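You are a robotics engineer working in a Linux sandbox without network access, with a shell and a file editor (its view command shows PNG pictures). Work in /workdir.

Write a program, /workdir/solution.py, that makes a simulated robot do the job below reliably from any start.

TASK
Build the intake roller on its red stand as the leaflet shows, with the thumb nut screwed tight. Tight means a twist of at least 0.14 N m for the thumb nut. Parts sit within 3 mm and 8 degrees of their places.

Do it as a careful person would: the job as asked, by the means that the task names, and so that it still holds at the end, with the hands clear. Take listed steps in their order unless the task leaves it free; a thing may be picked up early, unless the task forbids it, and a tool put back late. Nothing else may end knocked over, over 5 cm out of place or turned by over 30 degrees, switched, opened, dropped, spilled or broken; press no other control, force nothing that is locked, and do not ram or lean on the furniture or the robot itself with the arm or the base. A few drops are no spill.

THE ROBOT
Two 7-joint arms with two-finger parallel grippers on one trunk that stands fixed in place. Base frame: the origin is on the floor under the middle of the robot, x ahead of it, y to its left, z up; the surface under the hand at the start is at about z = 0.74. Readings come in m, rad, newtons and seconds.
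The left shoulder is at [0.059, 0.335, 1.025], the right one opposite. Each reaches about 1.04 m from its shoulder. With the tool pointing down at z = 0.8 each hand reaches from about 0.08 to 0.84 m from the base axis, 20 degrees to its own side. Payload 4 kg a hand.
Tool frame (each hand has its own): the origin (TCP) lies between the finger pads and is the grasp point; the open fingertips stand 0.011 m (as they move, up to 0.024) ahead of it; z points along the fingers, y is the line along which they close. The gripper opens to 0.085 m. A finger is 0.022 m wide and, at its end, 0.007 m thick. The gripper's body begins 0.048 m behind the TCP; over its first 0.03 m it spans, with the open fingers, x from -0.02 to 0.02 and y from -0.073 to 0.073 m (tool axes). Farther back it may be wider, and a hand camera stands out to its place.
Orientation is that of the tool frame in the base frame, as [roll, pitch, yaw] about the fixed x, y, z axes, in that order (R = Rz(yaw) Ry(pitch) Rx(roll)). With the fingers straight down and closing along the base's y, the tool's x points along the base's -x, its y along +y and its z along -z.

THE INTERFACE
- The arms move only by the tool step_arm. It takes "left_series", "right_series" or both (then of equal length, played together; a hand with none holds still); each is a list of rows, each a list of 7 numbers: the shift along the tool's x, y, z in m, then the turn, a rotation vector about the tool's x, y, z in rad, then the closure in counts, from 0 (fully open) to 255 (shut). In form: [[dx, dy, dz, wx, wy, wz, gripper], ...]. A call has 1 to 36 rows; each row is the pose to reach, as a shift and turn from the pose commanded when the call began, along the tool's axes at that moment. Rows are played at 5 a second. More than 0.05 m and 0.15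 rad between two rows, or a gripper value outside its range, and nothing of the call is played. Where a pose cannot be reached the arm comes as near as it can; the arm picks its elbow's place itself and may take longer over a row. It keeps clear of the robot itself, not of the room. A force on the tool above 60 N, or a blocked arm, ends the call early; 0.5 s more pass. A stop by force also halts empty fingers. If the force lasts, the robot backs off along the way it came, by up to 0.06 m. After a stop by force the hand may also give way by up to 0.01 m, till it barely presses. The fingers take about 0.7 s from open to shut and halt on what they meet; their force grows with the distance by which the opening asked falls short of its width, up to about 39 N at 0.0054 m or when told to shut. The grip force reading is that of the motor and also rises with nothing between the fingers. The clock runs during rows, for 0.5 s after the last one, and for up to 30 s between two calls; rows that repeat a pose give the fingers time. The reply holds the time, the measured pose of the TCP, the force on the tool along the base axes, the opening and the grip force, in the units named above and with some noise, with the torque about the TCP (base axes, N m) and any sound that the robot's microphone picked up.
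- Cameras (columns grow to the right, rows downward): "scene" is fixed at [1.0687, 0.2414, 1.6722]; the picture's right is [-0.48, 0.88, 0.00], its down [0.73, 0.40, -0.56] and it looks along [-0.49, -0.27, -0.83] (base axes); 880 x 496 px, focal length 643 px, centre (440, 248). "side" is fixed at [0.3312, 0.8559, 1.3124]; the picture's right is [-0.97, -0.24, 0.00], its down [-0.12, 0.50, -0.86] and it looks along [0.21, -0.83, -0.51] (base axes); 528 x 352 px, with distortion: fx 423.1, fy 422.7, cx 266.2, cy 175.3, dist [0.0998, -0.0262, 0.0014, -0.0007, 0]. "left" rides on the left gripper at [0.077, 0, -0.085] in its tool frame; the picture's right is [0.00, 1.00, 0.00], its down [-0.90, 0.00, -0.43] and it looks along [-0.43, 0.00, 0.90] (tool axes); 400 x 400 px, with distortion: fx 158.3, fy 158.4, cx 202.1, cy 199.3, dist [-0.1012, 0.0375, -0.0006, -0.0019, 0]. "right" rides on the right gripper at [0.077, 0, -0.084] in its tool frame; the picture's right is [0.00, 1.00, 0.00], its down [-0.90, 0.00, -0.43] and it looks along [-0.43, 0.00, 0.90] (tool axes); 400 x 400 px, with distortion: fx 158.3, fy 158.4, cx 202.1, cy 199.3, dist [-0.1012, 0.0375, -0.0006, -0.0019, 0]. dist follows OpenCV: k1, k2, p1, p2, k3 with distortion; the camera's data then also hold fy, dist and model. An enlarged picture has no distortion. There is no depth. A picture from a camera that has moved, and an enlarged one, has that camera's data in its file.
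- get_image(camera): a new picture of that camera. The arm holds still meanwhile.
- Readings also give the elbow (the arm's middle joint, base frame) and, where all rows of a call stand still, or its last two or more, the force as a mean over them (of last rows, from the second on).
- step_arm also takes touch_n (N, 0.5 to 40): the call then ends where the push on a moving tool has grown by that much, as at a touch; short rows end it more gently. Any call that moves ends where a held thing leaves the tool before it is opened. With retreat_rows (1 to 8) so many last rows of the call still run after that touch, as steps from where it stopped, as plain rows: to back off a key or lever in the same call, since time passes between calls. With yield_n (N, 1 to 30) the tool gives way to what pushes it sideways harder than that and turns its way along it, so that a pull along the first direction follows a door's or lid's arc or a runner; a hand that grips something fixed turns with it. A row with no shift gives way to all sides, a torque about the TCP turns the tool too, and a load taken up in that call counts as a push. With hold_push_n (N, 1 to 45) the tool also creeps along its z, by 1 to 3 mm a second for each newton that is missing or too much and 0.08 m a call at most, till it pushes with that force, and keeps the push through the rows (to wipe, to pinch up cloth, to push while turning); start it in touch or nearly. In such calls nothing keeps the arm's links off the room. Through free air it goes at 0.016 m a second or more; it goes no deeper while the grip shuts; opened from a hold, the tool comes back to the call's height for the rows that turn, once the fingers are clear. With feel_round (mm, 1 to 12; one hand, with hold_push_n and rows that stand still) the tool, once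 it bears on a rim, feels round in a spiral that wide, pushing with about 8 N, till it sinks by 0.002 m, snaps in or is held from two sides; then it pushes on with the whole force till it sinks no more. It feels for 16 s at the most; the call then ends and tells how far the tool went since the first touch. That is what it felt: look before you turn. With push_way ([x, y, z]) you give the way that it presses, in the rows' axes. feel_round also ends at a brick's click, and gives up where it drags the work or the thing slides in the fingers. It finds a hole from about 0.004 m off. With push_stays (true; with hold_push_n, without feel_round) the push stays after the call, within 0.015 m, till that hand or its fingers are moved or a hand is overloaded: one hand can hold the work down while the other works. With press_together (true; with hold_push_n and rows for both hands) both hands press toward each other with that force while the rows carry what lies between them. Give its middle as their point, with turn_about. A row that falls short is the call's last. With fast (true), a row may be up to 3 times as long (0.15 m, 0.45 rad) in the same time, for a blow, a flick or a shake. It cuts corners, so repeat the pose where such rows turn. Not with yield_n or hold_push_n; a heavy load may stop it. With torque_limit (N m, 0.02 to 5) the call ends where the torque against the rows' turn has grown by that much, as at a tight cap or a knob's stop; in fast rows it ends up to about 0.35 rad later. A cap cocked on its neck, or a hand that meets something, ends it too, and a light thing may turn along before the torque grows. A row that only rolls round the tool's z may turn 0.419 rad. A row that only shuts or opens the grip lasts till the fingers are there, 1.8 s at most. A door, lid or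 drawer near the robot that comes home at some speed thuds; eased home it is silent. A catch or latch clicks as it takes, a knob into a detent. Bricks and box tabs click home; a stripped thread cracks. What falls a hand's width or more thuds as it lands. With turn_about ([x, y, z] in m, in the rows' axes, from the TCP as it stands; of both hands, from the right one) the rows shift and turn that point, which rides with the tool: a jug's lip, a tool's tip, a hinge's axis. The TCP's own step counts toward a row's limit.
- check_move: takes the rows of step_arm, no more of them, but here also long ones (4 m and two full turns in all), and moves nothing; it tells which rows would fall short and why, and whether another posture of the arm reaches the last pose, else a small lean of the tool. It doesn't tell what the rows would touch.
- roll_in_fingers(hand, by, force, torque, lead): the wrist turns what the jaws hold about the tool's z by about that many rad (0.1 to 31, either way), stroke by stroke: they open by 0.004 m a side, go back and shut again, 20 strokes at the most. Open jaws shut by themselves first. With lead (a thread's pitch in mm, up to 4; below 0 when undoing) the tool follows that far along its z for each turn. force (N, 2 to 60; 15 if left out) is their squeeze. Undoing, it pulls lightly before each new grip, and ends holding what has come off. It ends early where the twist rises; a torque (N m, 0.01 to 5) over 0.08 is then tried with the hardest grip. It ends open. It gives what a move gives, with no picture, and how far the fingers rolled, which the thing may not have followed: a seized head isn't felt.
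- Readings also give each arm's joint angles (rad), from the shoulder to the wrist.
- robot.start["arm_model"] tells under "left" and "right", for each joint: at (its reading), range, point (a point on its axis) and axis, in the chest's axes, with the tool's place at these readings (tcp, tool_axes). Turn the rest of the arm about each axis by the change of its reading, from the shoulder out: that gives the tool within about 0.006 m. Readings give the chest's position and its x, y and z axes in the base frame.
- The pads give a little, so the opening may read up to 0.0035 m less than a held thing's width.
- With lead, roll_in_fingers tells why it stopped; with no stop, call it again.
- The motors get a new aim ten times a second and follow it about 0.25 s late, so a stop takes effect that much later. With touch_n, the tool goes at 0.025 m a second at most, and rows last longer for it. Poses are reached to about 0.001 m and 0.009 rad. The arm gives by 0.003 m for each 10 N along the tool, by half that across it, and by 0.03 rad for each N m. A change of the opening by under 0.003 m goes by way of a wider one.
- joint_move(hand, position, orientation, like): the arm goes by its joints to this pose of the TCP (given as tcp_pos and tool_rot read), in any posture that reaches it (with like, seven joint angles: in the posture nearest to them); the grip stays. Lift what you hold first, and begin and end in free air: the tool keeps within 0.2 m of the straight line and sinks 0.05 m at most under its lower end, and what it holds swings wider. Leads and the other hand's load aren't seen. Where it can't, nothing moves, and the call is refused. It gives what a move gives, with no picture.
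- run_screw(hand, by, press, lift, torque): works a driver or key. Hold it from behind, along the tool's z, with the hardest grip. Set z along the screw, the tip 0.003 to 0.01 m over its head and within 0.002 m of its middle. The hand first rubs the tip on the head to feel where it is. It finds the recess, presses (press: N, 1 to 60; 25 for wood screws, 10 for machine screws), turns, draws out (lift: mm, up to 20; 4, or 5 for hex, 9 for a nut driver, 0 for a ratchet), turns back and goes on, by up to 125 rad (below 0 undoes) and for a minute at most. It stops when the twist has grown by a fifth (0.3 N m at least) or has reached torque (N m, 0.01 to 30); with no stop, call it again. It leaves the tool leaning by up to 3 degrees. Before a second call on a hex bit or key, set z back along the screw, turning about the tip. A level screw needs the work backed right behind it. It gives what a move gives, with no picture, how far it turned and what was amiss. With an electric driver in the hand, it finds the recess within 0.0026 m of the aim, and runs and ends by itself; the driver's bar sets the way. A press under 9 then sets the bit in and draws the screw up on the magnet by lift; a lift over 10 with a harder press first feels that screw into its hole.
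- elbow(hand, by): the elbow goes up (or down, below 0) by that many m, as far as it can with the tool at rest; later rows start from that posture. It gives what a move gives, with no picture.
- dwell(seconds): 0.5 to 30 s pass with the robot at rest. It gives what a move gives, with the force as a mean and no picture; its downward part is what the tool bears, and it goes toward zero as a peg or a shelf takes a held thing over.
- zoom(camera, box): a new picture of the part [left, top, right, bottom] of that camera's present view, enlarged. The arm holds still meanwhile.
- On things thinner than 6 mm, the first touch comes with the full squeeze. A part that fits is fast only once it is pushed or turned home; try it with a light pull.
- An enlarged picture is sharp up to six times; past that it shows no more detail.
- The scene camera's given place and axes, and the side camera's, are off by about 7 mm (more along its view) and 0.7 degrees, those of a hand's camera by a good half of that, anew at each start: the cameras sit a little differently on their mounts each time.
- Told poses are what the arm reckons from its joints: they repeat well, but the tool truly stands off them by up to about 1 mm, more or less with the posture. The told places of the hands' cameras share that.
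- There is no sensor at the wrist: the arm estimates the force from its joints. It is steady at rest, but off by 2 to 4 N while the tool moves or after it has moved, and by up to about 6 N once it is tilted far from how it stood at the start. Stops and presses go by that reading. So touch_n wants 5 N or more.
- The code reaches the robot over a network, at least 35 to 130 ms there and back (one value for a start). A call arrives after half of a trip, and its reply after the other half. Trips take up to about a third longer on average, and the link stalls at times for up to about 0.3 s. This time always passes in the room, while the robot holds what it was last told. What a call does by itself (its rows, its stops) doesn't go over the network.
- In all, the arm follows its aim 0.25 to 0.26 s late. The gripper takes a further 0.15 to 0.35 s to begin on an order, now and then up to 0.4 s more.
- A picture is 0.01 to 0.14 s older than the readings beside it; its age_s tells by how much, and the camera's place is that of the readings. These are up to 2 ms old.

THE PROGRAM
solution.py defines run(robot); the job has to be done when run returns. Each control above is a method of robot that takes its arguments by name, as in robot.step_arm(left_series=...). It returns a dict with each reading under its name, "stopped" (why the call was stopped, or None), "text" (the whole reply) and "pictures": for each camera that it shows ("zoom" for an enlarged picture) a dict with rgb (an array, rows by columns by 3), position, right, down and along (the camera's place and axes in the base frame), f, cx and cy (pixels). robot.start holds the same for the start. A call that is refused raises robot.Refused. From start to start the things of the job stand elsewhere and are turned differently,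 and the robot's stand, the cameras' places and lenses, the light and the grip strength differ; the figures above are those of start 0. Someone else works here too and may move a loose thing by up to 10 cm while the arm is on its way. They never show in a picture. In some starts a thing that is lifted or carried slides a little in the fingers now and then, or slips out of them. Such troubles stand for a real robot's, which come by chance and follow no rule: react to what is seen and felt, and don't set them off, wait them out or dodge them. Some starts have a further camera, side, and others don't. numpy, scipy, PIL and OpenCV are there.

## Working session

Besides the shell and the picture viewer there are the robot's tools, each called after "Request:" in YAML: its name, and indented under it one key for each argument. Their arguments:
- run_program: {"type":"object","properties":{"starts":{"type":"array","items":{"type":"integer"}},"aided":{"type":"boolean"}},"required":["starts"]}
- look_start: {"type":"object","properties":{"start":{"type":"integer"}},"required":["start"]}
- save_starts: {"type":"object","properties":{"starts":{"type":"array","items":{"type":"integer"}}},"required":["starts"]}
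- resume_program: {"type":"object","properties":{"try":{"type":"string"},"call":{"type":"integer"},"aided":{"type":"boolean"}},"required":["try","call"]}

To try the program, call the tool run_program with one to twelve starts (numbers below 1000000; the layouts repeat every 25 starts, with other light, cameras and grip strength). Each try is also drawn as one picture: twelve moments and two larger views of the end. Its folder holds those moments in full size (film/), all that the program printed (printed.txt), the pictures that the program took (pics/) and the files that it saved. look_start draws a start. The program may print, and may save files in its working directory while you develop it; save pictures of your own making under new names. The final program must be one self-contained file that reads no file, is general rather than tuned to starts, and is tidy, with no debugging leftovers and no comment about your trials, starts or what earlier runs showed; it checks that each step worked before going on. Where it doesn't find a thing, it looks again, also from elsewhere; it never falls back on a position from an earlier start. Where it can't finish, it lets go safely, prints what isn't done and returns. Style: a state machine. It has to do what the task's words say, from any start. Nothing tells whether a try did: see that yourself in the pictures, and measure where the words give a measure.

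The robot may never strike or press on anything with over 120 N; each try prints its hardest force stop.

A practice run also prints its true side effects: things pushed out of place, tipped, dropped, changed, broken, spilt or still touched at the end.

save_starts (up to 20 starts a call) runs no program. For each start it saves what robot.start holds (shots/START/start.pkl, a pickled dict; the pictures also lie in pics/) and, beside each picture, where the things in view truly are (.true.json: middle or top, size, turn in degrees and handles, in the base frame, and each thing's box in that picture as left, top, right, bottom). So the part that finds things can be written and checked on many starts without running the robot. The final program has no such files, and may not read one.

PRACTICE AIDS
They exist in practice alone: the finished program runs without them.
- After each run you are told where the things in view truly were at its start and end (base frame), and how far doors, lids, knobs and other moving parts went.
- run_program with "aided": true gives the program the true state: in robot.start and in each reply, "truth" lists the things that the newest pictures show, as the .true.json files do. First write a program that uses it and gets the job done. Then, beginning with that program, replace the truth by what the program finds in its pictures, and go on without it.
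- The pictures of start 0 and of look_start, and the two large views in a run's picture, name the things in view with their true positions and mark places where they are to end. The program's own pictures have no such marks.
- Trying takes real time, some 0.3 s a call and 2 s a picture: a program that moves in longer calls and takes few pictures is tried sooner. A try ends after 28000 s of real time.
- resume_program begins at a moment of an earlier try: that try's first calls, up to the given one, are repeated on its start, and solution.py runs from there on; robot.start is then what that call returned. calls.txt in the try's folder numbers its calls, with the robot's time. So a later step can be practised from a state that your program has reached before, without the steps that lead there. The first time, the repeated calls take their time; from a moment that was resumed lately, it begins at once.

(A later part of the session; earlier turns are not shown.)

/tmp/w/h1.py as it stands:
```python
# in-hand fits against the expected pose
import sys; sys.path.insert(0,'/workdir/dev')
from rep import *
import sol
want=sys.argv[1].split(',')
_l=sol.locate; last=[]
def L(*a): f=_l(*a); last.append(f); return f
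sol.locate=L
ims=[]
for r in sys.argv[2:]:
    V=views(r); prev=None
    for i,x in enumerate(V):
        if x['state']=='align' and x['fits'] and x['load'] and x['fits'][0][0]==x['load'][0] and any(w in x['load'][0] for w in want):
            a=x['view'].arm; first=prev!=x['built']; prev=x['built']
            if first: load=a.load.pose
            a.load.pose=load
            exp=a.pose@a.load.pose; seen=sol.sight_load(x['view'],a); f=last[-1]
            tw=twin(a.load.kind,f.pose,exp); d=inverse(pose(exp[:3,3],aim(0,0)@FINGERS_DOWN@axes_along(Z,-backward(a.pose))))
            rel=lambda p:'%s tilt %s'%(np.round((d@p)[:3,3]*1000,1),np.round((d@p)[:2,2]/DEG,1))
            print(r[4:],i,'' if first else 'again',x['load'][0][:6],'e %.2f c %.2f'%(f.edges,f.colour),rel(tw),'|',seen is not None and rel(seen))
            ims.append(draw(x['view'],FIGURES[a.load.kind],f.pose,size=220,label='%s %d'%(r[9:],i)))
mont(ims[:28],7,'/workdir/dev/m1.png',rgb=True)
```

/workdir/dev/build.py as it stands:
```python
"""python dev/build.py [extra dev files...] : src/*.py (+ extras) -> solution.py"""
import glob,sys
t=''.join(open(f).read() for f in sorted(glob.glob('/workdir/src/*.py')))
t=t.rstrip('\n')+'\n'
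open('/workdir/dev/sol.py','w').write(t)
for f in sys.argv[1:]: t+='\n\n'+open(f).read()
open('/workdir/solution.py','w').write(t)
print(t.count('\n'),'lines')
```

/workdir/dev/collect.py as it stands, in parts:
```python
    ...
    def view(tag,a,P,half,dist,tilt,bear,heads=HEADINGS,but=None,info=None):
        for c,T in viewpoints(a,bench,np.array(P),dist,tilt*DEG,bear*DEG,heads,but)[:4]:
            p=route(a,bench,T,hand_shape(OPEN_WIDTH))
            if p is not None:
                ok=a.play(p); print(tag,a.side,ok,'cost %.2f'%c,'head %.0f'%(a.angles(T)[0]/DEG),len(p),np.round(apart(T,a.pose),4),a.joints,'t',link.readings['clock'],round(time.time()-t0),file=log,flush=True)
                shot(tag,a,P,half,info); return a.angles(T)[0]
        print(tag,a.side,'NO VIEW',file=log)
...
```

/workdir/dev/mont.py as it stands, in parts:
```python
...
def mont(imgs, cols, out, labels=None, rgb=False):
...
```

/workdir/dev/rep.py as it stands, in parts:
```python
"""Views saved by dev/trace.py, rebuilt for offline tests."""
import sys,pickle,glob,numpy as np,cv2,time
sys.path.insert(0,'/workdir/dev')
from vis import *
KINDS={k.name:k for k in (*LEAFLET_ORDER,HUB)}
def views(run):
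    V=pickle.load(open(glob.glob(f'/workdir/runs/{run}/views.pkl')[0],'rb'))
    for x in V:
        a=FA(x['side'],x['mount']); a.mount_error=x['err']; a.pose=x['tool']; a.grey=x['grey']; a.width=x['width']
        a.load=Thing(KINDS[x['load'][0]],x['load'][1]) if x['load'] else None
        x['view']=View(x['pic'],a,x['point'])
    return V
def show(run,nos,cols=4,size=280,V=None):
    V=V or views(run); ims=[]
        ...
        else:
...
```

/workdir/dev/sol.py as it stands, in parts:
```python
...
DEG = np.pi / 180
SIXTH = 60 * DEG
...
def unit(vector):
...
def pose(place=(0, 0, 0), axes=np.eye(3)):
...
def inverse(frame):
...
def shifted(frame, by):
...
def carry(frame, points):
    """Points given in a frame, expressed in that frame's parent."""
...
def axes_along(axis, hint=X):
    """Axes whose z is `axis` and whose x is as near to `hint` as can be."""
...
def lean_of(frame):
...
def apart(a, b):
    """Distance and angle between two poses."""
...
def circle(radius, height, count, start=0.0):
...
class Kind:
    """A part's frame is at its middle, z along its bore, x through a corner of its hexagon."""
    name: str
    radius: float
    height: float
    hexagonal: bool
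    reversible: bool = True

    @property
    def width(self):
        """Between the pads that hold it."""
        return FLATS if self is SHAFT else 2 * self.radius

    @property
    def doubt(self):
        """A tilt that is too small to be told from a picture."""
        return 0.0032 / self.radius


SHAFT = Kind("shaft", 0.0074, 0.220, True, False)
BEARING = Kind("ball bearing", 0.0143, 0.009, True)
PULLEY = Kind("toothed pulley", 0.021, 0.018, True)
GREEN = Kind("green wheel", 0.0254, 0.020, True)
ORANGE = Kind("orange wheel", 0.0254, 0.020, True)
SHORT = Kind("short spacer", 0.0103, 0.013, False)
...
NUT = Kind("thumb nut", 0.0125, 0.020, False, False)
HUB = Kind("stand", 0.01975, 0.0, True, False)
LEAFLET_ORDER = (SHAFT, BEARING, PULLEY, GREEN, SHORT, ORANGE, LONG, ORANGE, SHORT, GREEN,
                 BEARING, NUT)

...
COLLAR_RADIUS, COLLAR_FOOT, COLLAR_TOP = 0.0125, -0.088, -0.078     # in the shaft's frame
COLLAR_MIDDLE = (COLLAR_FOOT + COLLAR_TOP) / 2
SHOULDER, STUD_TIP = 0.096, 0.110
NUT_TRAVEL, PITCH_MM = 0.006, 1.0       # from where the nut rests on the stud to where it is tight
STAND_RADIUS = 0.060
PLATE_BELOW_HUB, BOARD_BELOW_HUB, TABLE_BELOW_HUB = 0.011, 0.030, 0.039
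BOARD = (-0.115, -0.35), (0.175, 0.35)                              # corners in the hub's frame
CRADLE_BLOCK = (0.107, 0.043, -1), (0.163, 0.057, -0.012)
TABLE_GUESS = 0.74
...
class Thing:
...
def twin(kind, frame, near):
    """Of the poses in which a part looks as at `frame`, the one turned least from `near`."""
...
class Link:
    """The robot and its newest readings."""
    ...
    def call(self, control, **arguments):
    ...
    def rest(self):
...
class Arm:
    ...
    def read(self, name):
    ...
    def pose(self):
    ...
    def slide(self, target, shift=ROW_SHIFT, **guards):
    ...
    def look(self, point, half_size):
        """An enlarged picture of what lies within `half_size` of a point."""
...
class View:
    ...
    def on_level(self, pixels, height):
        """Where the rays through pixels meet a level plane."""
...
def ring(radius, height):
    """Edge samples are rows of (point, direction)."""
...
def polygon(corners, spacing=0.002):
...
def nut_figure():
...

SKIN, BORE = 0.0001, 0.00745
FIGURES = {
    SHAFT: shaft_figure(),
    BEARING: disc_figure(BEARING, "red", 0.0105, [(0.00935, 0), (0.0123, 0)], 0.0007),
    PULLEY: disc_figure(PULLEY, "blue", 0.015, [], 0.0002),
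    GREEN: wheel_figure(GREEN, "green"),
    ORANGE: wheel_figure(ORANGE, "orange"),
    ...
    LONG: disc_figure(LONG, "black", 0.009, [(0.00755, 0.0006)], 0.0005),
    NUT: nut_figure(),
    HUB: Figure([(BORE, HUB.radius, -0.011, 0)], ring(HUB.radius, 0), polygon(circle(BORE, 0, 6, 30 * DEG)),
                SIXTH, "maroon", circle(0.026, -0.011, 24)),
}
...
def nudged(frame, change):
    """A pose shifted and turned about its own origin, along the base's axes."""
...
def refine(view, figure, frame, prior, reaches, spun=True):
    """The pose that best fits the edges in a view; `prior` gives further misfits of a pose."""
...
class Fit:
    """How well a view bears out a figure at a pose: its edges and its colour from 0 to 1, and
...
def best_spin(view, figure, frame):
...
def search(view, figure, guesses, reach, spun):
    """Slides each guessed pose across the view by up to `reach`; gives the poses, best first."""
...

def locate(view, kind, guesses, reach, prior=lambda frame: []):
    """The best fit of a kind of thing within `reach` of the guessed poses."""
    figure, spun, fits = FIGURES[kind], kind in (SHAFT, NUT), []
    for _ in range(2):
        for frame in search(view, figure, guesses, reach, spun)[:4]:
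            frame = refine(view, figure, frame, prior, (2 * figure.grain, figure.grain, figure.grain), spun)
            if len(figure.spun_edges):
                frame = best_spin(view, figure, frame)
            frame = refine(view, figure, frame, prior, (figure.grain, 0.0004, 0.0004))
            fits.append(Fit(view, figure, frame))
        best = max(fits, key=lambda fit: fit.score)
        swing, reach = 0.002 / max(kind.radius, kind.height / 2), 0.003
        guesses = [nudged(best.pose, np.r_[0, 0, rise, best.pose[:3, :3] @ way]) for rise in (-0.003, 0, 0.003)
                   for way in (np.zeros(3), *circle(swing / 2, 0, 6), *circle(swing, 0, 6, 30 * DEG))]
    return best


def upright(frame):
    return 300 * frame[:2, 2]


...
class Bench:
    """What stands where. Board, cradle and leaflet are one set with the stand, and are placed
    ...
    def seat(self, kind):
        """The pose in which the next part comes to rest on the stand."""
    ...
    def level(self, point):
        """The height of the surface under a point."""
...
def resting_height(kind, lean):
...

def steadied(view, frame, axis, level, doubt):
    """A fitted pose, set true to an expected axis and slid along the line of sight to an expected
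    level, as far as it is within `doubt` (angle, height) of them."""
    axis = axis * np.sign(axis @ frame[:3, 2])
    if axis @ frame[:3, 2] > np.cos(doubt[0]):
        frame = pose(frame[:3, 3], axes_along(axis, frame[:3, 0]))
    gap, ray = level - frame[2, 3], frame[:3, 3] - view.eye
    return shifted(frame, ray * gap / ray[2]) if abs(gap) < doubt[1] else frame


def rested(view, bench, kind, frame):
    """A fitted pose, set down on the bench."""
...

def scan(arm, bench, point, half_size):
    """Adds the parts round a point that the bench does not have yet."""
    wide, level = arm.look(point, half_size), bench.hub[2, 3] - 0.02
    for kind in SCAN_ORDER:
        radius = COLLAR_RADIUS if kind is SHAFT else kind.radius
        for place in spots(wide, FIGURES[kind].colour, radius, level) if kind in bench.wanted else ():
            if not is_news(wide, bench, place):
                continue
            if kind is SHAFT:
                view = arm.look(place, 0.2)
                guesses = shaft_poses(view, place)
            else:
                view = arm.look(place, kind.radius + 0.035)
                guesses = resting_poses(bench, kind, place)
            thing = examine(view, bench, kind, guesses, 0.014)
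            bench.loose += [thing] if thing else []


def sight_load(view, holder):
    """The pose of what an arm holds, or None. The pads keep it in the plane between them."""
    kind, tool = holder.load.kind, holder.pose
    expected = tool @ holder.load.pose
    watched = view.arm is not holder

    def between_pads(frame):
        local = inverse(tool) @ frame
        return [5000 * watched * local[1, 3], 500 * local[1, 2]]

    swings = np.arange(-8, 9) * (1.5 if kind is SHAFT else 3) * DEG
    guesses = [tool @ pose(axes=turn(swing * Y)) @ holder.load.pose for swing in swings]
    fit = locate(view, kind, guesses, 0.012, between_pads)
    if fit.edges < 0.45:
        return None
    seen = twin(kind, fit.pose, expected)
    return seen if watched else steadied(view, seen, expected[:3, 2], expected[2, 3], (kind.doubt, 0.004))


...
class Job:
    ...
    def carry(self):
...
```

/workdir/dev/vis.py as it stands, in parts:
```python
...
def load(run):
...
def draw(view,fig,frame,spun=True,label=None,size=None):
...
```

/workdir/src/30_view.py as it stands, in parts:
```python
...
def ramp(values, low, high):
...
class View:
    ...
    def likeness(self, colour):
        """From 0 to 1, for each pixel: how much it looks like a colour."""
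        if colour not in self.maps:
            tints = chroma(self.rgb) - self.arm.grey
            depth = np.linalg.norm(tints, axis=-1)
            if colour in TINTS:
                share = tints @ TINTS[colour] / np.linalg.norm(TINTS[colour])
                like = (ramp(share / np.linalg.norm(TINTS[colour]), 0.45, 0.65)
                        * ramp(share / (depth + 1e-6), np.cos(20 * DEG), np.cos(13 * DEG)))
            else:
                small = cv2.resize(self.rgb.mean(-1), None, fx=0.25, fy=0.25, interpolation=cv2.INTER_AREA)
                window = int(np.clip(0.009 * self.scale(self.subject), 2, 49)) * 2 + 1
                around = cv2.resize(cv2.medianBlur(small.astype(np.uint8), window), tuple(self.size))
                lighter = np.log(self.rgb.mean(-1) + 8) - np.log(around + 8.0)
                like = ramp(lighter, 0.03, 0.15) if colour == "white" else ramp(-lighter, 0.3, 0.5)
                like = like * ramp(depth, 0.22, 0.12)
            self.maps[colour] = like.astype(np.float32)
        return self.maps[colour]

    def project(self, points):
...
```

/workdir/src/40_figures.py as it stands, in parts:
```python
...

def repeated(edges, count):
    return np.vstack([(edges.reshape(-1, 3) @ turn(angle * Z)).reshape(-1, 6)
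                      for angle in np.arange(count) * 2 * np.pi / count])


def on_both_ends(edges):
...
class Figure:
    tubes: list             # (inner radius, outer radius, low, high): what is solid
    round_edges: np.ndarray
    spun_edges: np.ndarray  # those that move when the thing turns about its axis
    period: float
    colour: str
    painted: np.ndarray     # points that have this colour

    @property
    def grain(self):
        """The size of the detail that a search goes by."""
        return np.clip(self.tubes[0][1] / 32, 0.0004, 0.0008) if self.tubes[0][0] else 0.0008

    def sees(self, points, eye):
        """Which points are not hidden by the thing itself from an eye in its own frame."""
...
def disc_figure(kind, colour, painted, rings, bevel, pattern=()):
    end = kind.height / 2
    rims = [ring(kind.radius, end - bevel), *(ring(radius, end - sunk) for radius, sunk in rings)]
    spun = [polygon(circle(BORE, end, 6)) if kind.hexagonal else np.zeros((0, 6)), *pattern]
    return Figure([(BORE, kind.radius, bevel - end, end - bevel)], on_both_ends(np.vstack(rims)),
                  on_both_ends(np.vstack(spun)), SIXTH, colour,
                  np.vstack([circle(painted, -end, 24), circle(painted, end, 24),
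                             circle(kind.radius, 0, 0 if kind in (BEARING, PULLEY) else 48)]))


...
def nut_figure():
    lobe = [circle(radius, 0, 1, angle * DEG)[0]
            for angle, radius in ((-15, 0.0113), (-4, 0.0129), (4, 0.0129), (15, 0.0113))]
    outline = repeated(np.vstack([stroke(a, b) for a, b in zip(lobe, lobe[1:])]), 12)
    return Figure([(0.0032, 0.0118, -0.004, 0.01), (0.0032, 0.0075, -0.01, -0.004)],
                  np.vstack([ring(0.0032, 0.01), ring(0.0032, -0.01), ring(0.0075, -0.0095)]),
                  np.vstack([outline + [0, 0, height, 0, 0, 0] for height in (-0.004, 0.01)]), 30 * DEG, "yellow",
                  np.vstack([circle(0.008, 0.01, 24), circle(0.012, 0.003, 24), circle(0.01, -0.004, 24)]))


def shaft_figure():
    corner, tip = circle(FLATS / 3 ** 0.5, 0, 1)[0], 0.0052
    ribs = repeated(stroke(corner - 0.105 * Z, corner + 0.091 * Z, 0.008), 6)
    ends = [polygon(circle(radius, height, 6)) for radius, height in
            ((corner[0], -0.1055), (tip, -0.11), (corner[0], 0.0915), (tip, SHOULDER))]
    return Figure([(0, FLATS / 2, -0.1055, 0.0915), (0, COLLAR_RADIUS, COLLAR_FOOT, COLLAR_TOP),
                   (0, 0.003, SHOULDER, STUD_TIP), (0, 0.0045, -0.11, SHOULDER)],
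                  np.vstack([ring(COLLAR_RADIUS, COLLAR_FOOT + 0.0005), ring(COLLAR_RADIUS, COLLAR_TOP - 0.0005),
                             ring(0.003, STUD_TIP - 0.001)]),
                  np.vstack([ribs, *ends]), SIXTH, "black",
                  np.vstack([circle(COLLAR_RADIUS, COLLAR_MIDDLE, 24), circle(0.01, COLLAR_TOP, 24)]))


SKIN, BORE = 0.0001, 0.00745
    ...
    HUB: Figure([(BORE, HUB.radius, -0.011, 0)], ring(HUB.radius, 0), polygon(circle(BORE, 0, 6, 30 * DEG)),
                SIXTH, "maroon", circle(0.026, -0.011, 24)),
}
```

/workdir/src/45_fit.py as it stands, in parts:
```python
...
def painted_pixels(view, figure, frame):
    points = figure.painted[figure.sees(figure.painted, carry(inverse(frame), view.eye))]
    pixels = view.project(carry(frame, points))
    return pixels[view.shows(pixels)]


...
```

```bash
cd /workdir && python - <<'E'
p='src/40_figures.py'; t=open(p).read()
t=t.replace('''def repeated(edges, count):''','''def face(radius, height, way=Z):
    """Surface samples are rows of (point, normal)."""
    return np.hstack([circle(radius, height, 24), np.tile(way, (24, 1))])


def band(radius, height):
    return np.hstack([circle(radius, height, 48), circle(1, 0, 48)])


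def repeated(edges, count):''')
t=t.replace("painted: np.ndarray     # points that have this colour","painted: np.ndarray     # surface samples that have this colour")
t=t.replace('''    return Figure([(BORE, kind.radius, bevel - end, end - bevel)], on_both_ends(np.vstack(rims)),
                  on_both_ends(np.vstack(spun)), SIXTH, colour,
                  np.vstack([circle(painted, -end, 24), circle(painted, end, 24),
                             circle(kind.radius, 0, 0 if kind in (BEARING, PULLEY) else 48)]))''','''    surfaces = [on_both_ends(face(painted, end))] + [band(kind.radius, 0)] * (kind is not BEARING)
    return Figure([(BORE, kind.radius, bevel - end, end - bevel)], on_both_ends(np.vstack(rims)),
                  on_both_ends(np.vstack(spun)), SIXTH, colour, np.vstack(surfaces))''')
t=t.replace("np.vstack([circle(0.008, 0.01, 24), circle(0.012, 0.003, 24), circle(0.01, -0.004, 24)]))","np.vstack([face(0.008, 0.01), band(0.012, 0.003), face(0.01, -0.004, -Z)]))")
t=t.replace("np.vstack([circle(COLLAR_RADIUS, COLLAR_MIDDLE, 24), circle(0.01, COLLAR_TOP, 24)]))","np.vstack([band(COLLAR_RADIUS, COLLAR_MIDDLE), face(0.01, COLLAR_TOP)]))")
t=t.replace('SIXTH, "maroon", circle(0.026, -0.011, 24))','SIXTH, "maroon", face(0.026, -0.011))')
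open(p,'w').write(t)
p='src/45_fit.py'; t=open(p).read()
t=t.replace('''    points = figure.painted[figure.sees(figure.painted, carry(inverse(frame), view.eye))]
    pixels = view.project(carry(frame, points))
''','''    eye, (points, normals) = carry(inverse(frame), view.eye), np.hsplit(figure.painted, 2)
    facing = (unit(eye - points) * normals).sum(1)
    pixels = view.project(carry(frame, points[(facing > 0.6 * facing.max()) & figure.sees(points, eye)]))
''')
open(p,'w').write(t)
p='src/30_view.py'; t=open(p).read()
t=t.replace('ramp(-lighter, 0.3, 0.5)','ramp(-lighter, 0.2, 0.4)')
open(p,'w').write(t)
E
python dev/build.py; python /tmp/w/h2.py spacer,bear,nut,pull,shaft 017_start{1,3,4,8,9,15}; python /tmp/w/h1.py bear,pull,wheel,nut 017_start{3,4,8,9,15}
```

```text
1552 lines
== ball bearing 25 min e 0.74 c 1.00 s 87.0 err approach [0.5 1.8] false 81 0.38/0.00/9.4 0.38/0.41/6.0 0.38/0.81/5.7 0.40/0.22/5.3 0.35/0.62/4.7
   start1 47 a True e 0.77 c 1.00 s 89.5 [ 0.9 -1.5  0.2] ang 0 true 0 free 2 []
== long spacer 20 min e 0.72 c 0.55 s 35.6 err approach [0.5 1.1] false 18 0.79/0.00/36.9 0.79/0.00/35.7 0.76/0.00/35.6 0.79/0.00/35.5 0.73/0.00/34.7
== shaft 12 min e 0.68 c 0.28 s 58.3 err approach [4.3 6.6] false 14 0.58/0.22/32.2 0.45/0.42/28.2 0.43/0.40/24.1 0.43/0.70/24.0 0.42/0.24/18.1
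   start1 22 s True e 0.79 c 0.74 s 69.9 [ 1.2 -0.6 -4.9] ang 1 true 90 free 90 []
   start1 41 a True e 0.68 c 0.33 s 58.3 [ 0.2 -0.1 -6.6] ang 3 true 90 free 87 []
   start3 45 a True e 0.77 c 0.35 s 72.5 [-0.2  0.6 -2.2] ang 0 true 90 free 90 []
   start4 27 s True e 0.81 c 0.64 s 71.0 [ 1.9 -0.9 -5.2] ang 1 true 90 free 89 []
   start4 44 a True e 0.72 c 0.37 s 65.7 [-0.2  3.9 -1.3] ang 3 true 90 free 87 []
   start8 24 s True e 0.80 c 0.75 s 74.6 [ 1.7 -1.  -5. ] ang 0 true 90 free 90 []
   start8 45 a True e 0.72 c 0.39 s 65.9 [ 0.5  4.3 -2.2] ang 2 true 90 free 88 []
   start9 21 s True e 0.80 c 0.69 s 80.8 [-4.6 -0.3  4.7] ang 3 true 90 free 88 []
   start15 30 s True e 0.81 c 0.77 s 74.0 [ 1.6 -0.2 -6.1] ang 1 true 90 free 89 []
   start15 49 a True e 0.73 c 0.42 s 68.2 [ 0.2  4.3 -1.1] ang 2 true 90 free 88 []
== short spacer 26 min e 0.41 c 0.54 s 4.0 err approach [ 0.9 24.9] false 9 0.41/0.00/7.9 0.42/0.60/4.1 0.34/0.00/1.2 0.33/0.17/1.1 0.34/0.00/1.0
   start1 63 a True e 0.86 c 1.00 s 47.8 [ 0.1 -2.   0.2] ang 0 true 0 free 0 []
   start15 70 a False e 0.41 c 0.54 s 4.0 [ 8.5 19.  13.7] ang 83 true 0 free 83 []
== thumb nut 13 min e 0.64 c 1.00 s 24.7 err approach [1.2 1.4] false 0 
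== toothed pulley 12 min e 0.81 c 1.00 s 58.8 err approach [0.8 1.9] false 0 
   start8 55 a True e 0.85 c 1.00 s 73.2 [-1.   1.7 -0.1] ang 0 true 0 free 0 []
start3 52  ball b e 0.71 c 1.00 [-1.  -0.1 -4.8] tilt [13.2 -0.3] | [-1.  -0.1 -4.8] tilt [13.2 -0.3]
start3 59  toothe e 0.83 c 1.00 [-0.7  0.2  0.6] tilt [0.3 0.1] | [-0.6  0.2  0. ] tilt [-0.2  0.1]
start3 61 again toothe e 0.81 c 1.00 [-0.7  0.2  0.6] tilt [1. 2.] | [-0.6  0.2  0. ] tilt [0.3 2. ]
start3 66  green  e 0.78 c 1.00 [ 0.3  0.2 -1.4] tilt [-0.8  0.2] | [-0.   0.2  0. ] tilt [0.  0.2]
start3 79  orange e 0.77 c 1.00 [ 0.7 -0.1 -0.8] tilt [-0.9 -0. ] | [ 0.5 -0.1  0. ] tilt [ 0.  -0.1]
start3 91  orange e 0.79 c 1.00 [ 0.5  0.1 -0.9] tilt [-0.5  0. ] | [0.3 0.1 0. ] tilt [0.1 0.1]
start3 93 again orange e 0.78 c 1.00 [ 0.5  0.2 -0.7] tilt [-2.9 -1.7] | [0.3 0.1 0. ] tilt [-2.2 -1.6]
start3 105  green  e 0.76 c 1.00 [-0.2 -0.  -1.5] tilt [-0.9 -0.1] | [-0.5 -0.   0. ] tilt [-0.1 -0.2]
start3 110  ball b e 0.84 c 1.00 [0.1 0.1 0. ] tilt [-0.9  0.1] | [0.1 0.1 0. ] tilt [-0.1  0.1]
start3 115  thumb  e 0.76 c 0.95 [ 0.5  0.1 -1. ] tilt [-0.2  0. ] | [0.3 0.1 0. ] tilt [ 0.1 -0. ]
start4 52  ball b e 0.78 c 1.00 [-0.6  0.1 -4. ] tilt [12.9 -0.1] | [-0.6  0.1 -4. ] tilt [12.9 -0.1]
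start4 57  toothe e 0.81 c 1.00 [-0.2  0.2 -0.2] tilt [ 0.4 -0.1] | [-0.3  0.2  0. ] tilt [ 0.1 -0.1]
start4 62  green  e 0.79 c 1.00 [ 0.  -0.2 -0.4] tilt [-0.8 -0.1] | [-0.1 -0.2  0. ] tilt [-0.  -0.1]
start4 73  orange e 0.79 c 1.00 [ 0.1 -0.2 -1.3] tilt [-1.  -0.1] | [-0.2 -0.2  0. ] tilt [-0.  -0.1]
start8 52  ball b e 0.80 c 1.00 [ 0.1 -0.1 -0.5] tilt [-0.8  0. ] | [-0.1 -0.2  0. ] tilt [0. 0.]
start8 57  toothe e 0.84 c 1.00 [0.1 0.2 0.9] tilt [0.7 0.1] | [0.3 0.2 0. ] tilt [-0.   0.1]
start8 65  green  e 0.77 c 1.00 [ 0.4 -0.1 -1.5] tilt [-0.5  0.1] | [ 0.1 -0.2  0. ] tilt [0.1 0.1]
start8 75  orange e 0.77 c 1.00 [ 0.1 -0.1 -1.1] tilt [-0.6 -0.1] | [-0.1 -0.1  0. ] tilt [ 0.1 -0.1]
start8 88  orange e 0.77 c 1.00 [ 0.5  0.1 -0.4] tilt [-0.7 -0.2] | [0.4 0.1 0. ] tilt [-0.2 -0.2]
start8 102  green  e 0.77 c 1.00 [-1.3  0.  -0.5] tilt [ 0.5 -0.1] | [-1.4  0.   0. ] tilt [-0.  -0.1]
start8 107  ball b e 0.84 c 1.00 [-1.  -0.1 -1.6] tilt [-0.4  0.1] | [-1.4 -0.2  0. ] tilt [-0.4  0.1]
start8 112  thumb  e 0.80 c 0.98 [ 0.4  0.1 -0.6] tilt [0.4 0.1] | [0.2 0.1 0. ] tilt [-0.2  0.2]
start9 48  ball b e 0.81 c 1.00 [ 0.1  0.  -1.2] tilt [-1.  0.] | [-0.2 -0.   0. ] tilt [0.1 0. ]
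start9 53  toothe e 0.82 c 1.00 [ 0.2 -0.   0.1] tilt [-0.1  0.1] | [ 0.2 -0.   0. ] tilt [0.1 0.1]
start9 58  green  e 0.77 c 1.00 [ 0.1  0.  -1.9] tilt [-1. -0.] | [-0.4 -0.1  0. ] tilt [-0. -0.]
start9 69  orange e 0.79 c 1.00 [ 0.8 -0.1 -1.8] tilt [-0.7 -0.2] | [ 0.4 -0.2  0. ] tilt [ 0.1 -0.1]
start9 79  orange e 0.78 c 1.00 [ 0.4 -0.1 -1.9] tilt [-0.7  0. ] | [-0.  -0.1  0. ] tilt [0.1 0. ]
start9 89  green  e 0.76 c 1.00 [ 0.2 -0.  -1.9] tilt [-1.   0.1] | [-0.3 -0.   0. ] tilt [-0.3  0.1]
start9 96  ball b e 0.84 c 1.00 [-0.2  0.1 -2.5] tilt [-1.2  0.2] | [-0.8 -0.1  0. ] tilt [-0.   0.2]
start9 101  thumb  e 0.71 c 0.85 [-1.4 -0.1 -0.6] tilt [-0.4 -0.1] | [-1.5 -0.1  0. ] tilt [-0.2 -0. ]
start9 103 again thumb  e 0.72 c 0.82 [-1.3 -0.1 -0.7] tilt [-0.6  0.1] | [-1.5 -0.1  0. ] tilt [-0.2  0.1]
start15 55  ball b e 0.82 c 1.00 [ 0.4  0.4 -0.7] tilt [-0.7  0.1] | [0.2 0.4 0. ] tilt [0.1 0.1]
start15 60  toothe e 0.81 c 1.00 [-0.6  0.4 -0.7] tilt [ 0.3 -0. ] | [-0.8  0.4  0. ] tilt [-0.1 -0. ]
start15 65  green  e 0.77 c 1.00 [ 0.1  0.4 -1.6] tilt [-1.3 -0. ] | [-0.3  0.4  0. ] tilt [-0.2 -0.1]
start15 76  orange e 0.78 c 1.00 [ 0.1  0.4 -2.1] tilt [-0.6 -0.1] | [-0.4  0.4  0. ] tilt [ 0.1 -0.1]
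start15 124  orange e 0.78 c 1.00 [-0.8  0.2 -0.4] tilt [-0.4  0.1] | [-0.9  0.3  0. ] tilt [0.  0.1]
start15 136  green  e 0.77 c 1.00 [-0.8  0.3 -1.1] tilt [-0.5  0.3] | [-1.   0.4  0. ] tilt [-0.2  0.2]
start15 142  ball b e 0.84 c 1.00 [-1.2  0.4  0.1] tilt [-0.8  0.1] | [-1.2  0.4  0. ] tilt [-0.3  0.1]
start15 147  thumb  e 0.74 c 0.42 [ 2.2  0.3 -2.4] tilt [-0.8 -0.1] | [-0.6  0.4  0. ] tilt [-0.  -0.1]
start15 149 again thumb  e 0.74 c 0.42 [ 2.3  0.3 -2.4] tilt [-0.9 -0. ] | [-0.6  0.4  0. ] tilt [-0.2 -0.1]
start15 151 again thumb  e 0.74 c 0.40 [ 2.2  0.3 -2.3] tilt [-0.7  0. ] | [-0.6  0.4  0. ] tilt [ 0. -0.]
```

```bash
cd /workdir && cat > /tmp/w/x1.py <<'E'
import pickle as _pk
def _log(*a):
    with open('log.txt','a') as f: print(*a,file=f)
def _f(v,d=1): return np.array2string(np.round(np.asarray(v,float),d),separator=',',suppress_small=True).replace(' ','')
def run(robot):
    link=Link(robot); now=dict(link.readings)
    st=_pk.load(open('/workdir/shots/9/start.pkl','rb')); link.readings=dict(st)
    arm=Arm(link,'right'); link.readings.update({k:v for k,v in now.items() if k!='pictures'}); arm.goal=arm.pose; arm.closure=255
    base=pose((0.6524,0.0119,1.0070),arm.goal[:3,:3])
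    arm.slide(shifted(base,0.003*Z))
    for dx,dy in [(0,0),(0.7,0),(-0.7,0),(0,0.7),(0,-0.7),(1.4,0),(-1.4,0),(0,1.4),(0,-1.4)]:
        t=shifted(base,np.array([dx,dy,0])/1000)
        arm.slide(shifted(t,0.006*Z)); e0=(arm.pose-t)[:3,3]
        arm.slide(t,shift=0.002); e1=(arm.pose-t)[:3,3]; link.rest(); e2=(arm.pose-t)[:3,3]; f0=np.array(arm.read('ft_force'))
        ok=arm.slide(shifted(t,-0.009*Z),shift=0.001,touch_n=5)
        _log((dx,dy),'err high',_f(e0*1000),'low',_f(e1*1000),_f(e2*1000),'end',_f((arm.pose-base)[:3,3]*1000),'dF',_f(np.array(arm.read('ft_force'))-f0,0),ok,'w',arm.width,link.readings['clock'])
        arm.slide(shifted(t,0.002*Z),shift=0.003)
    for dx,dy in [(2,0),(-1.5,1.5),(0,-2)]:
        t=shifted(base,np.array([dx,dy,-2])/1000)
        arm.slide(shifted(t,0.005*Z)); arm.slide(t,shift=0.002)
        way=arm.goal[:3,:3].T@-Z
        r=link.call('step_arm',right_series=[[0]*6+[255]]*3,hold_push_n=8,feel_round=4,push_way=way.tolist())
        _log((dx,dy),'end',_f((arm.pose-base)[:3,3]*1000),_f(arm.read('ft_force'),0),r['stopped'],r['clock'],[l for l in r['text'].split('\n') if not l.startswith(('left_','right_','chest','clock'))])
        arm.goal=arm.pose
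        arm.slide(shifted(arm.goal,0.012*Z),shift=0.003)
    arm.slide(shifted(base,np.array([0,-0.05,0.003])))
    arm.look(carry(arm.pose,[0,0,0.01]),0.03); arm.look(np.array([0.655,0.02,0.968]),0.01)
E
python dev/build.py /tmp/w/x1.py; sed -n '362,366p' runs/017_start9/calls.txt | cut -c1-150
```

```text
1581 lines
362 561.3 s dwell
363 561.3 s zoom
364 561.8 s zoom
365 564.1 s step_arm
366 566.1 s step_arm
```

Request:
resume_program:
  try: "017_start9"
  call: 364

```text
start 9: the program ran to its end; ended at 688 s after 62 calls; force stops 0; side effects: roller nut is still touched; picture: runs/018_start9/film.png
truly, at the start (base frame, m): roller shaft middle [0.79, 0.02, 0.767], turned 0.0 degrees; ball bearing middle [0.557, 0.038, 0.753], turned 123.0 degrees; toothed pulley middle [0.605, -0.2, 0.758], turned -67.0 degrees; roller wheel middle [0.61, 0.25, 0.759], turned -44.0 degrees; short spacer middle [0.744, -0.126, 0.755], turned -123.0 degrees; roller wheel middle [0.79, -0.269, 0.759], turned -149.0 degrees; long spacer middle [0.685, 0.278, 0.764], turned 169.0 degrees; roller wheel middle [0.742, 0.365, 0.759], turned -124.0 degrees; short spacer middle [0.806, 0.254, 0.755], turned -9.0 degrees; roller wheel middle [0.755, -0.18, 0.759], turned 94.0 degrees; ball bearing middle [0.679, 0.178, 0.753], turned 64.0 degrees; thumb nut middle [0.7, -0.256, 0.759], turned 44.0 degrees; roller stand middle [0.655, 0.02, 0.764], turned -90.0 degrees; roller board middle [0.685, 0.02, 0.753], turned -90.0 degrees
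truly, at the end (base frame, m): roller shaft middle [0.655, 0.02, 0.867], turned -30.0 degrees; ball bearing middle [0.655, 0.02, 0.794], turned 150.0 degrees; toothed pulley middle [0.655, 0.019, 0.807], turned -90.0 degrees; roller wheel middle [0.655, 0.019, 0.826], turned -30.0 degrees; short spacer middle [0.655, 0.02, 0.925], turned -118.0 degrees; roller wheel middle [0.655, 0.019, 0.909], turned -149.0 degrees; long spacer middle [0.655, 0.02, 0.884], turned 159.0 degrees; roller wheel middle [0.655, 0.02, 0.859], turned -152.0 degrees; short spacer middle [0.655, 0.02, 0.842], turned -26.0 degrees; roller wheel middle [0.655, 0.019, 0.941], turned 91.0 degrees; ball bearing middle [0.656, 0.019, 0.956], turned 90.0 degrees; thumb nut middle [0.655, -0.031, 0.987], turned 52.0 degrees; roller stand middle [0.655, 0.02, 0.764], turned -90.0 degrees; roller board middle [0.685, 0.02, 0.753], turned -90.0 degrees; leaflet middle [0.945, 0.02, 0.873], turned -90.0 degrees
```

```bash
cd /workdir && cat runs/018_start9/log.txt | cut -c1-600; ls runs/018_start9/pics | tail -3; python - <<'E'
import cv2,glob,numpy as np
f=sorted(glob.glob('runs/018_start9/pics/*zoom*.png'))[-2:]
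cv2.imwrite('dev/m1.png',np.hstack([cv2.resize(cv2.imread(x),(600,600),interpolation=cv2.INTER_CUBIC) for x in f]))
E
```

```text
(0, 0) err high [-0.4,0.7,7.] low [-0.1,0.8,0.7] [-0.1,0.8,0.9] end [-0.5,1.2,-9.] dF [1.,0.,-0.] True w 0.0236 569.4
(0.7, 0) err high [0.,1.3,6.3] low [-0.2,1.2,0.] [-0.2,1.2,0.3] end [0.6,1.5,-8.8] dF [-1.,-1.,1.] True w 0.0236 576.4
(-0.7, 0) err high [-0.6,1.1,5.8] low [-0.1,1.3,0.] [-0.1,1.3,0.2] end [-0.5,1.2,-9.4] dF [-1.,-0.,-0.] True w 0.0236 583.5
(0, 0.7) err high [-0.3,1.6,6.2] low [-0.3,1.5,0.2] [-0.2,1.5,0.6] end [-0.3,2.3,-2.7] dF [0.,0.,1.] False w 0.0236 590.1
(0, -0.7) err high [-0.2,1.3,6.4] low [-0.2,1.4,-0.1] [-0.2,1.4,0.2] end [0.1,0.7,-9.3] dF [1.,-0.,0.] True w 0.0236 596.8
(1.4, 0) err high [-0.2,0.9,5.8] low [-0.3,1.2,-0.4] [-0.2,1.2,-0.1] end [1.,1.2,-9.2] dF [1.,0.,1.] True w 0.0236 603.8
(-1.4, 0) err high [-0.3,1.7,5.1] low [-0.1,0.5,-0.9] [-0.2,0.7,-0.8] end [-1.4,1.4,-2.5] dF [-0.,0.,1.] False w 0.0236 610.4
(0, 1.4) err high [-0.9,1.3,5.5] low [-0.5,1.3,-0.8] [-0.5,1.2,-0.6] end [0.,3.,-2.7] dF [1.,-0.,0.] False w 0.0236 616.8
(0, -1.4) err high [-0.9,1.5,6.3] low [-0.8,1.7,0.] [-0.8,1.7,0.4] end [-0.3,0.4,-9.6] dF [0.,1.,0.] True w 0.0236 623.4
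(2, 0) end [2.5,1.4,-3.] [2.,-2.,10.] None 643.8 ["right joints allow a turn about the tool's z of: [4.887, -2.793]", 'the right tool went since the first touch: [0.0002, -0.0011, 0.0]']
(-1.5, 1.5) end [-3.3,-0.5,-2.7] [2.,-2.,8.] None 664.0 ["right joints allow a turn about the tool's z of: [4.887, -2.618]", 'the right tool went since the first touch: [-0.0011, -0.0015, 0.0]']
(0, -2) end [-1.8,-0.3,-2.9] [2.,-2.,9.] None 684.2 ["right joints allow a turn about the tool's z of: [4.887, -2.793]", 'the right tool went since the first touch: [-0.0016, 0.0013, -0.0001]']
473_zoom.png
474_zoom.json
474_zoom.png
```

View /workdir/dev/m1.png

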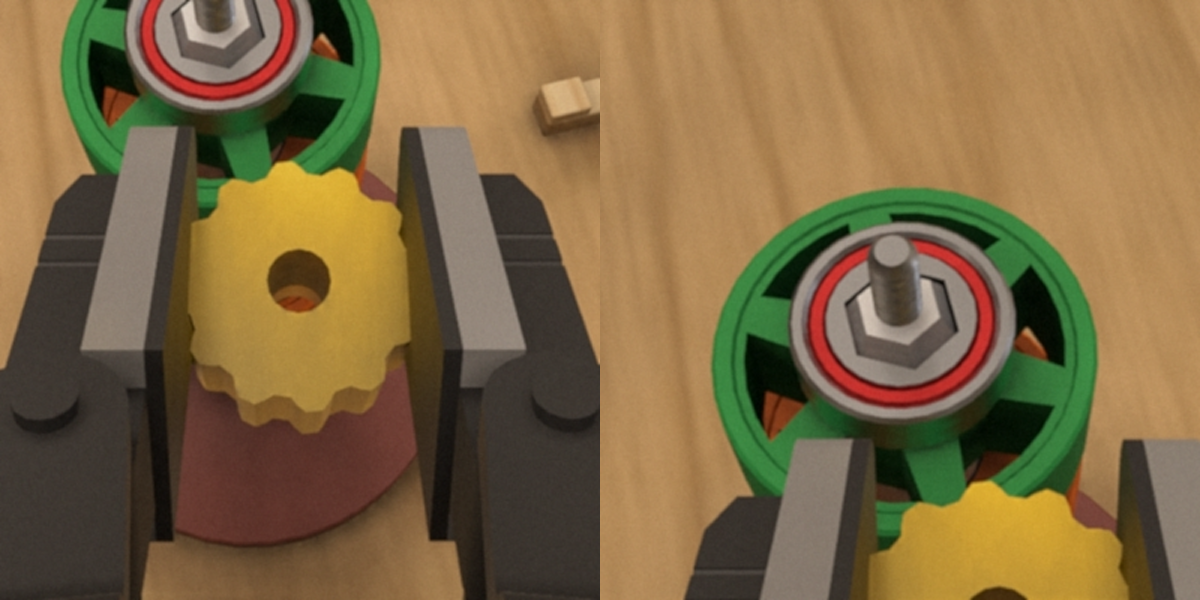

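```bash
cd /workdir && for s in 8 15 3; do awk '/^SCREW/,0' runs/017_start$s/log.txt | grep roll_ | cut -c1-60,120-420; done; grep -h heard runs/017_start{8,15,3,4,9}/log.txt | cut -c1-60,120-300 | head; grep -h -B1 -A6 '^RELEASE shaft' runs/017_start3/log.txt | cut -c1-130
```

```text
  #405 roll_ l 0 t 672.7 [654.9,69.6,998.] F [0.,0.,0.] w 37 14.992', 'strokes: 6']
  #406 roll_ l 0 t 732.3 [656.4,68.2,996.5] F [-1.,-0.,-0.] olled: 12.566', 'strokes: 5']
  #407 roll_ l 0 t 794.4 [655.9,70.1,996.3] F [0.,0.,1.] w 3 wrist rose to the torque asked for ['fingers rolled: 9.652', 'strokes: 6']
  #499 roll_ r 0 t 787.7 [603.5,-30.1,996.5] F [2.,1.,1.] w ed: 14.992', 'strokes: 6']
  #500 roll_ r 0 t 858.5 [603.3,-30.,995.1] F [0.,2.,0.] w 3ed: 14.992', 'strokes: 6']
  #501 roll_ r 0 t 909.5 [603.3,-30.5,994.3] F [-1.,1.,1.] whe wrist rose to the torque asked for ['fingers rolled: 7.732', 'strokes: 5']
  #405 roll_ r 0 t 704.7 [604.4,-79.1,996.1] F [1.,-0.,-1.] rolled: 14.992', 'strokes: 6']
  #406 roll_ r 0 t 775.3 [603.9,-79.3,994.] F [1.,-1.,-2.] wolled: 14.992', 'strokes: 6']
  #407 roll_ r 0 t 816.8 [603.4,-79.5,993.4] F [2.,-0.,-1.] t the wrist rose to the torque asked for ['fingers rolled: 7.261', 'strokes: 4']
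  #376 step_ r 1 t 576.5 [652.1,7.7,1003.6] F [1.,-1.,2.] w ud']
  #105 step_ r 1 t 171.2 [605.,-95.7,862.4] F [1.,0.,0.] w 12.4 q [-0.7,1.89,-1.47,1.33,0.13,0.91,1.8]  
RELEASE shaft real 223 call 106 
  #107 step_ r 1 t 173.2 [605.,-95.5,862.5] F [2.,1.,-3.] w 12.4 q [-0.7,1.89,-1.47,1.34,0.13,0.91,1.8]  
  #108 step_ r 1 t 174.4 [605.,-95.5,862.4] F [2.,1.,-4.] w 24.8 q [-0.7,1.89,-1.47,1.34,0.13,0.91,1.8]  
  #109 step_ r 3 t 175.6 [604.8,-156.,860.3] F [2.,0.,-4.] w 24.8 q [-0.79,1.88,-1.46,1.28,0.12,1.04,1.81]  
  fit v49 shaft e 0.54 c 0.56 [604.9,-79.9,859.4] lean 0.0
  sight_on_shaft -7.3 touch -1.3
CHOOSE ball bearing real 231 call 111 
```

```bash
cd /workdir && python - <<'E'
def sub(p,a,b):
    t=open(p).read(); assert t.count(a)==1,(p,a,t.count(a)); open(p,'w').write(t.replace(a,b))
def cut(p,a,b,new):
    t=open(p).read(); i=t.index(a); j=t.index(b,i) if b else len(t); open(p,'w').write(t[:i]+new+t[j:])
sub('src/10_base.py','''HUB = Kind("stand", 0.01975, 0.0, True, False)
''','''HUB = Kind("stand", 0.01975, 0.0, True, False)
TIP = Kind("shaft's tip", 0.0074, 0.028, True, False)       # its frame is on the shoulder
''')
sub('src/10_base.py','''
    @property
    def doubt(self):
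        """A tilt that is too small to be told from a picture."""
        return 0.0032 / self.radius
''','')
sub('src/40_figures.py','''SKIN, BORE =''','''def tip_figure():
    stud = STUD_TIP - SHOULDER
    return Figure([(0, 0.003, 0, stud - 0.0007)], np.vstack([ring(0.0023, stud), ring(0.003, stud - 0.0007), ring(0.003, 0)]),
                  polygon(circle(0.0052, 0, 6), 0.001), SIXTH, "white", face(0.001, stud))


SKIN, BORE =''')
sub('src/40_figures.py','''    NUT: nut_figure(),
''','''    NUT: nut_figure(),
    TIP: tip_figure(),
''')
cut('src/45_fit.py','def locate(','def upright(','''def polish(view, figure, frame, prior, spun):
    frame = refine(view, figure, frame, prior, (2 * figure.grain, figure.grain, figure.grain), spun)
    if len(figure.spun_edges):
        frame = best_spin(view, figure, frame)
    return Fit(view, figure, refine(view, figure, frame, prior, (figure.grain, 0.0004, 0.0004)))


def locate(view, kind, guesses, reach, prior=lambda frame: [], rounds=2):
    """The best fit of a kind of thing within `reach` of the guessed poses."""
    figure, spun, fits = FIGURES[kind], kind in (SHAFT, NUT, TIP), []
    for _ in range(rounds):
        fits += [polish(view, figure, frame, prior, spun) for frame in search(view, figure, guesses, reach, spun)[:4]]
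        best = max(fits, key=lambda fit: fit.score)
        swing, reach = 0.002 / max(kind.radius, kind.height / 2), 0.003
        guesses = [nudged(best.pose, np.r_[0, 0, rise, best.pose[:3, :3] @ way]) for rise in (-0.003, 0, 0.003)
                   for way in (np.zeros(3), *circle(swing / 2, 0, 6), *circle(swing, 0, 6, 30 * DEG))]
    return best


def steadied(view, kind, fit, axis, level, reach=0.004):
    """A fit made again with the thing true to an axis and on a level, where the view allows that."""
    axis = axis * np.sign(axis @ fit.pose[:3, 2])

    def held_true(frame):
        return np.r_[3000 * (frame[:3, 2] - axis), 30000 * (frame[2, 3] - level)]

    guess = pose(view.on_level(view.project(fit.pose[:3, 3]), level), axes_along(axis, fit.pose[:3, 0]))
    steady = locate(view, kind, [guess], reach, held_true, rounds=1)
    return steady if steady.score > 0.85 * fit.score else fit


''')
cut('src/55_find.py','def steadied(','def scan(','''def rested(view, bench, kind, fit):
    """A fitted pose, set down on the bench."""
    place, axis = fit.pose[:3, 3], fit.pose[:3, 2]
    if kind is SHAFT:
        frame = steadied(view, kind, fit, unit(axis * [1, 1, 0]), bench.hub[2, 3] - CRADLED_BELOW_HUB).pose
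        return pose(frame[:3, 3], axes_along(frame[:3, 2], np.cross(Z, frame[:3, 2])))
    ideal = Z if abs(axis[2]) > 0.5 else unit(axis * [1, 1, 0])
    steady = steadied(view, kind, fit, ideal, bench.level(place) + resting_height(kind, np.arccos(ideal[2])))
    if steady is not fit:
        return steady.pose
    foot = place + kind.radius * unit(axis[2] * axis - Z)
    gap, ray = bench.level(foot) + resting_height(kind, lean_of(fit.pose)) - place[2], place - view.eye
    return shifted(fit.pose, ray * gap / ray[2] * (abs(gap) < 0.06 * np.linalg.norm(ray)))


def examine(view, bench, kind, guesses, reach):
    """The thing of a kind that lies near the guessed poses, or None."""
    fit = locate(view, kind, guesses, reach)
    found = fit.colour > 0.2 and fit.edges + 0.2 * fit.colour > 0.7
    return Thing(kind, rested(view, bench, kind, fit)) if found else None


''')
sub('src/10_base.py','PLATE_BELOW_HUB, BOARD_BELOW_HUB, TABLE_BELOW_HUB = 0.011, 0.030, 0.039\n','PLATE_BELOW_HUB, BOARD_BELOW_HUB, TABLE_BELOW_HUB = 0.011, 0.030, 0.039\nCRADLED_BELOW_HUB = 0.0117                                          # the axis of the shaft in its cradle\n')
cut('src/55_find.py','    if fit.edges < 0.45:',None,'''    if not watched:
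        fit = steadied(view, kind, fit, expected[:3, 2], expected[2, 3])
    return twin(kind, fit.pose, expected) if fit.edges > 0.5 else None


def sight_shaft(view, bench):
    """The seated shaft's pose, leaning as a view of its tip has it, or None."""
    tip, foot = bench.shaft @ pose(SHOULDER * Z), bench.hub[:3, 3] - 0.01 * Z

    def in_socket(frame):
        local = inverse(tip) @ frame
        return np.r_[30000 * local[2, 3], 3000 * local[:2, 2], 300 * local[1, 0]]

    fit = locate(view, TIP, [tip], 0.005, in_socket, rounds=1)
    axes = axes_along(unit(fit.pose[:3, 3] - foot), tip[:3, 0])
    found = fit.edges > 0.5 and apart(fit.pose, tip)[0] < 0.004
    return pose(fit.pose[:3, 3], axes) @ pose(-SHOULDER * Z) if found else None


def sight_on_shaft(view, kind, seat, highest):
    """The pose of a part that is seen on the shaft, up to `highest` over its seat, or None."""
    def on_axis(frame):
        local = inverse(seat) @ frame
        return np.r_[2000 * local[:2, 3], 200 * local[:2, 2]]

    guesses = [seat @ pose(rise * Z) for rise in np.arange(-0.004, highest + 0.008, 0.002)]
    fit = locate(view, kind, guesses, 0.002, on_axis)
    return twin(kind, fit.pose, seat) if fit.edges > 0.5 and fit.colour > 0.2 else None
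''')
E
python dev/build.py; cat > /tmp/w/h4.py <<'E'
import sys; sys.path.insert(0,'/workdir/dev')
from rep import *
import sol
_l=sol.locate; last=[]
def L(*a,**k): f=_l(*a,**k); last.append(f); return f
sol.locate=L
ims=[]; mode=sys.argv[1]
for r in sys.argv[2:]:
    V=views(r); o=[]
    for i,x in enumerate(V):
        b=Bench(x['hub'],[]); b.built=[Thing(k,None) for k in LEAFLET_ORDER[:x['built']]]
        if mode=='tip' and x['state']=='align' and x['fits'] and x['fits'][0][0] in('shaft',TIP.name) and x['built'] and (x['load'][0] not in('green wheel','orange wheel') or r>'018'):
            s=sol.sight_shaft(x['view'],b); f=last[-1]
            o.append('%d%s %.2f%s%s'%(i,x['side'][0],f.edges,np.round((f.pose[:3,3]-carry(b.shaft,SHOULDER*Z))[:2]*1000,1),'' if s is not None else 'X'))
            v=x['view']; im=draw(v,FIGURES[TIP],f.pose); c=np.clip(v.project(carry(b.shaft,0.102*Z)).astype(int),70,329)
            im=cv2.resize(im[c[1]-70:c[1]+70,c[0]-70:c[0]+70],(200,200),interpolation=cv2.INTER_CUBIC); cv2.putText(im,'%s %d %.2f'%(r[9:],i,f.edges),(3,14),0,0.45,(255,255,0),1); ims.append(im)
        if mode=='seat' and x['state'] in('release','screw') and x['fits']:
            k=KINDS[x['fits'][0][0]]; seat=b.seat(k) if x['state']=='release' else shifted(Bench.seat(b,NUT),-NUT_TRAVEL*Z)
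            s=sol.sight_on_shaft(x['view'],k,seat,0.004); f=last[-1]
            o.append('%s %.2f/%.2f %.1f%s'%(k.name[:3],f.edges,f.colour,(f.pose-seat)[2,3]*1000,'' if s is not None else 'X'))
            ims.append(draw(x['view'],FIGURES[k],f.pose,size=200,label='%s %d'%(r[9:],i)))
    print(r[4:],' | '.join(o))
mont(ims[:32],8,'/workdir/dev/m1.png',rgb=True)
E
python /tmp/w/h4.py tip 017_start{1,9,3,4,8,15}
```

```text
1563 lines
start1 50l 0.74[-0.2 -1.1] | 55r 0.67[0.3 0.4] | 68l 0.77[-0.  -1.1] | 70l 0.21[0.7 4.1]X | 72l 0.19[-3.2  2.3]X | 272l 0.20[0.4 6.1]X | 283l 0.23[5.9 5.7]X | 293r 0.42[-6.4 -1.5]X | 298r 0.46[-6.4 -0.3]X
start9 49l 0.79[0.3 0.5] | 54r 0.65[-0.3  1.3] | 64l 0.80[0.7 0.3] | 75l 0.78[0.3 0.4] | 85r 0.81[-0.1  0.4] | 97l 0.79[0.4 0.1] | 102r 0.74[-0.2  1.1] | 104r 0.72[-0.1  1.1]
start3 53l 0.76[0.3 0.3] | 60r 0.70[-5.7  0.4]X | 62r 0.70[-0.1  1.1] | 72r 0.75[-0.1  0.8] | 87l 0.76[0.4 0.5] | 101r 0.76[0.  0.6] | 111r 0.75[-0.   0.6] | 116r 0.75[-0.1  1.1]
start4 53r 0.76[ 0.3 -0.4] | 58r 0.53[0.2 0.2] | 69l 0.76[-0.1  0.1]
start8 53l 0.75[ 0.1 -0.1] | 58r 0.57[-0.2  1.1] | 71l 0.77[ 0.3 -0.2] | 84l 0.75[ 0.5 -0.3] | 94r 0.78[-0.1  0.6] | 96r 0.77[-0.1  0.4] | 98r 0.76[0.1 0.7] | 108l 0.74[0.3 0.1] | 113r 0.76[-0.1  0.8]
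start15 56r 0.74[0.2 0.2] | 61r 0.72[0.2 0.3] | 72l 0.77[0.7 0.3] | 84l 0.76[0.5 0.3] | 86l 0.76[0.5 0.4] | 88l 0.76[0.6 0.6] | 90l 0.74[0.3 0.2] | 92l 0.76[0.6 0.4] | 94l 0.76[0.5 0.2] | 120l 0.77[0.4 0.3] | 131r 0.35[ 7.2 -4.5]X | 143l 0.73[0.5 0.4] | 148r 0.23[ 0.5 -3.6]X | 150r 0.19[ 1.2 -2.3]X | 152r 0.21[ 1.  -1.8]X
```

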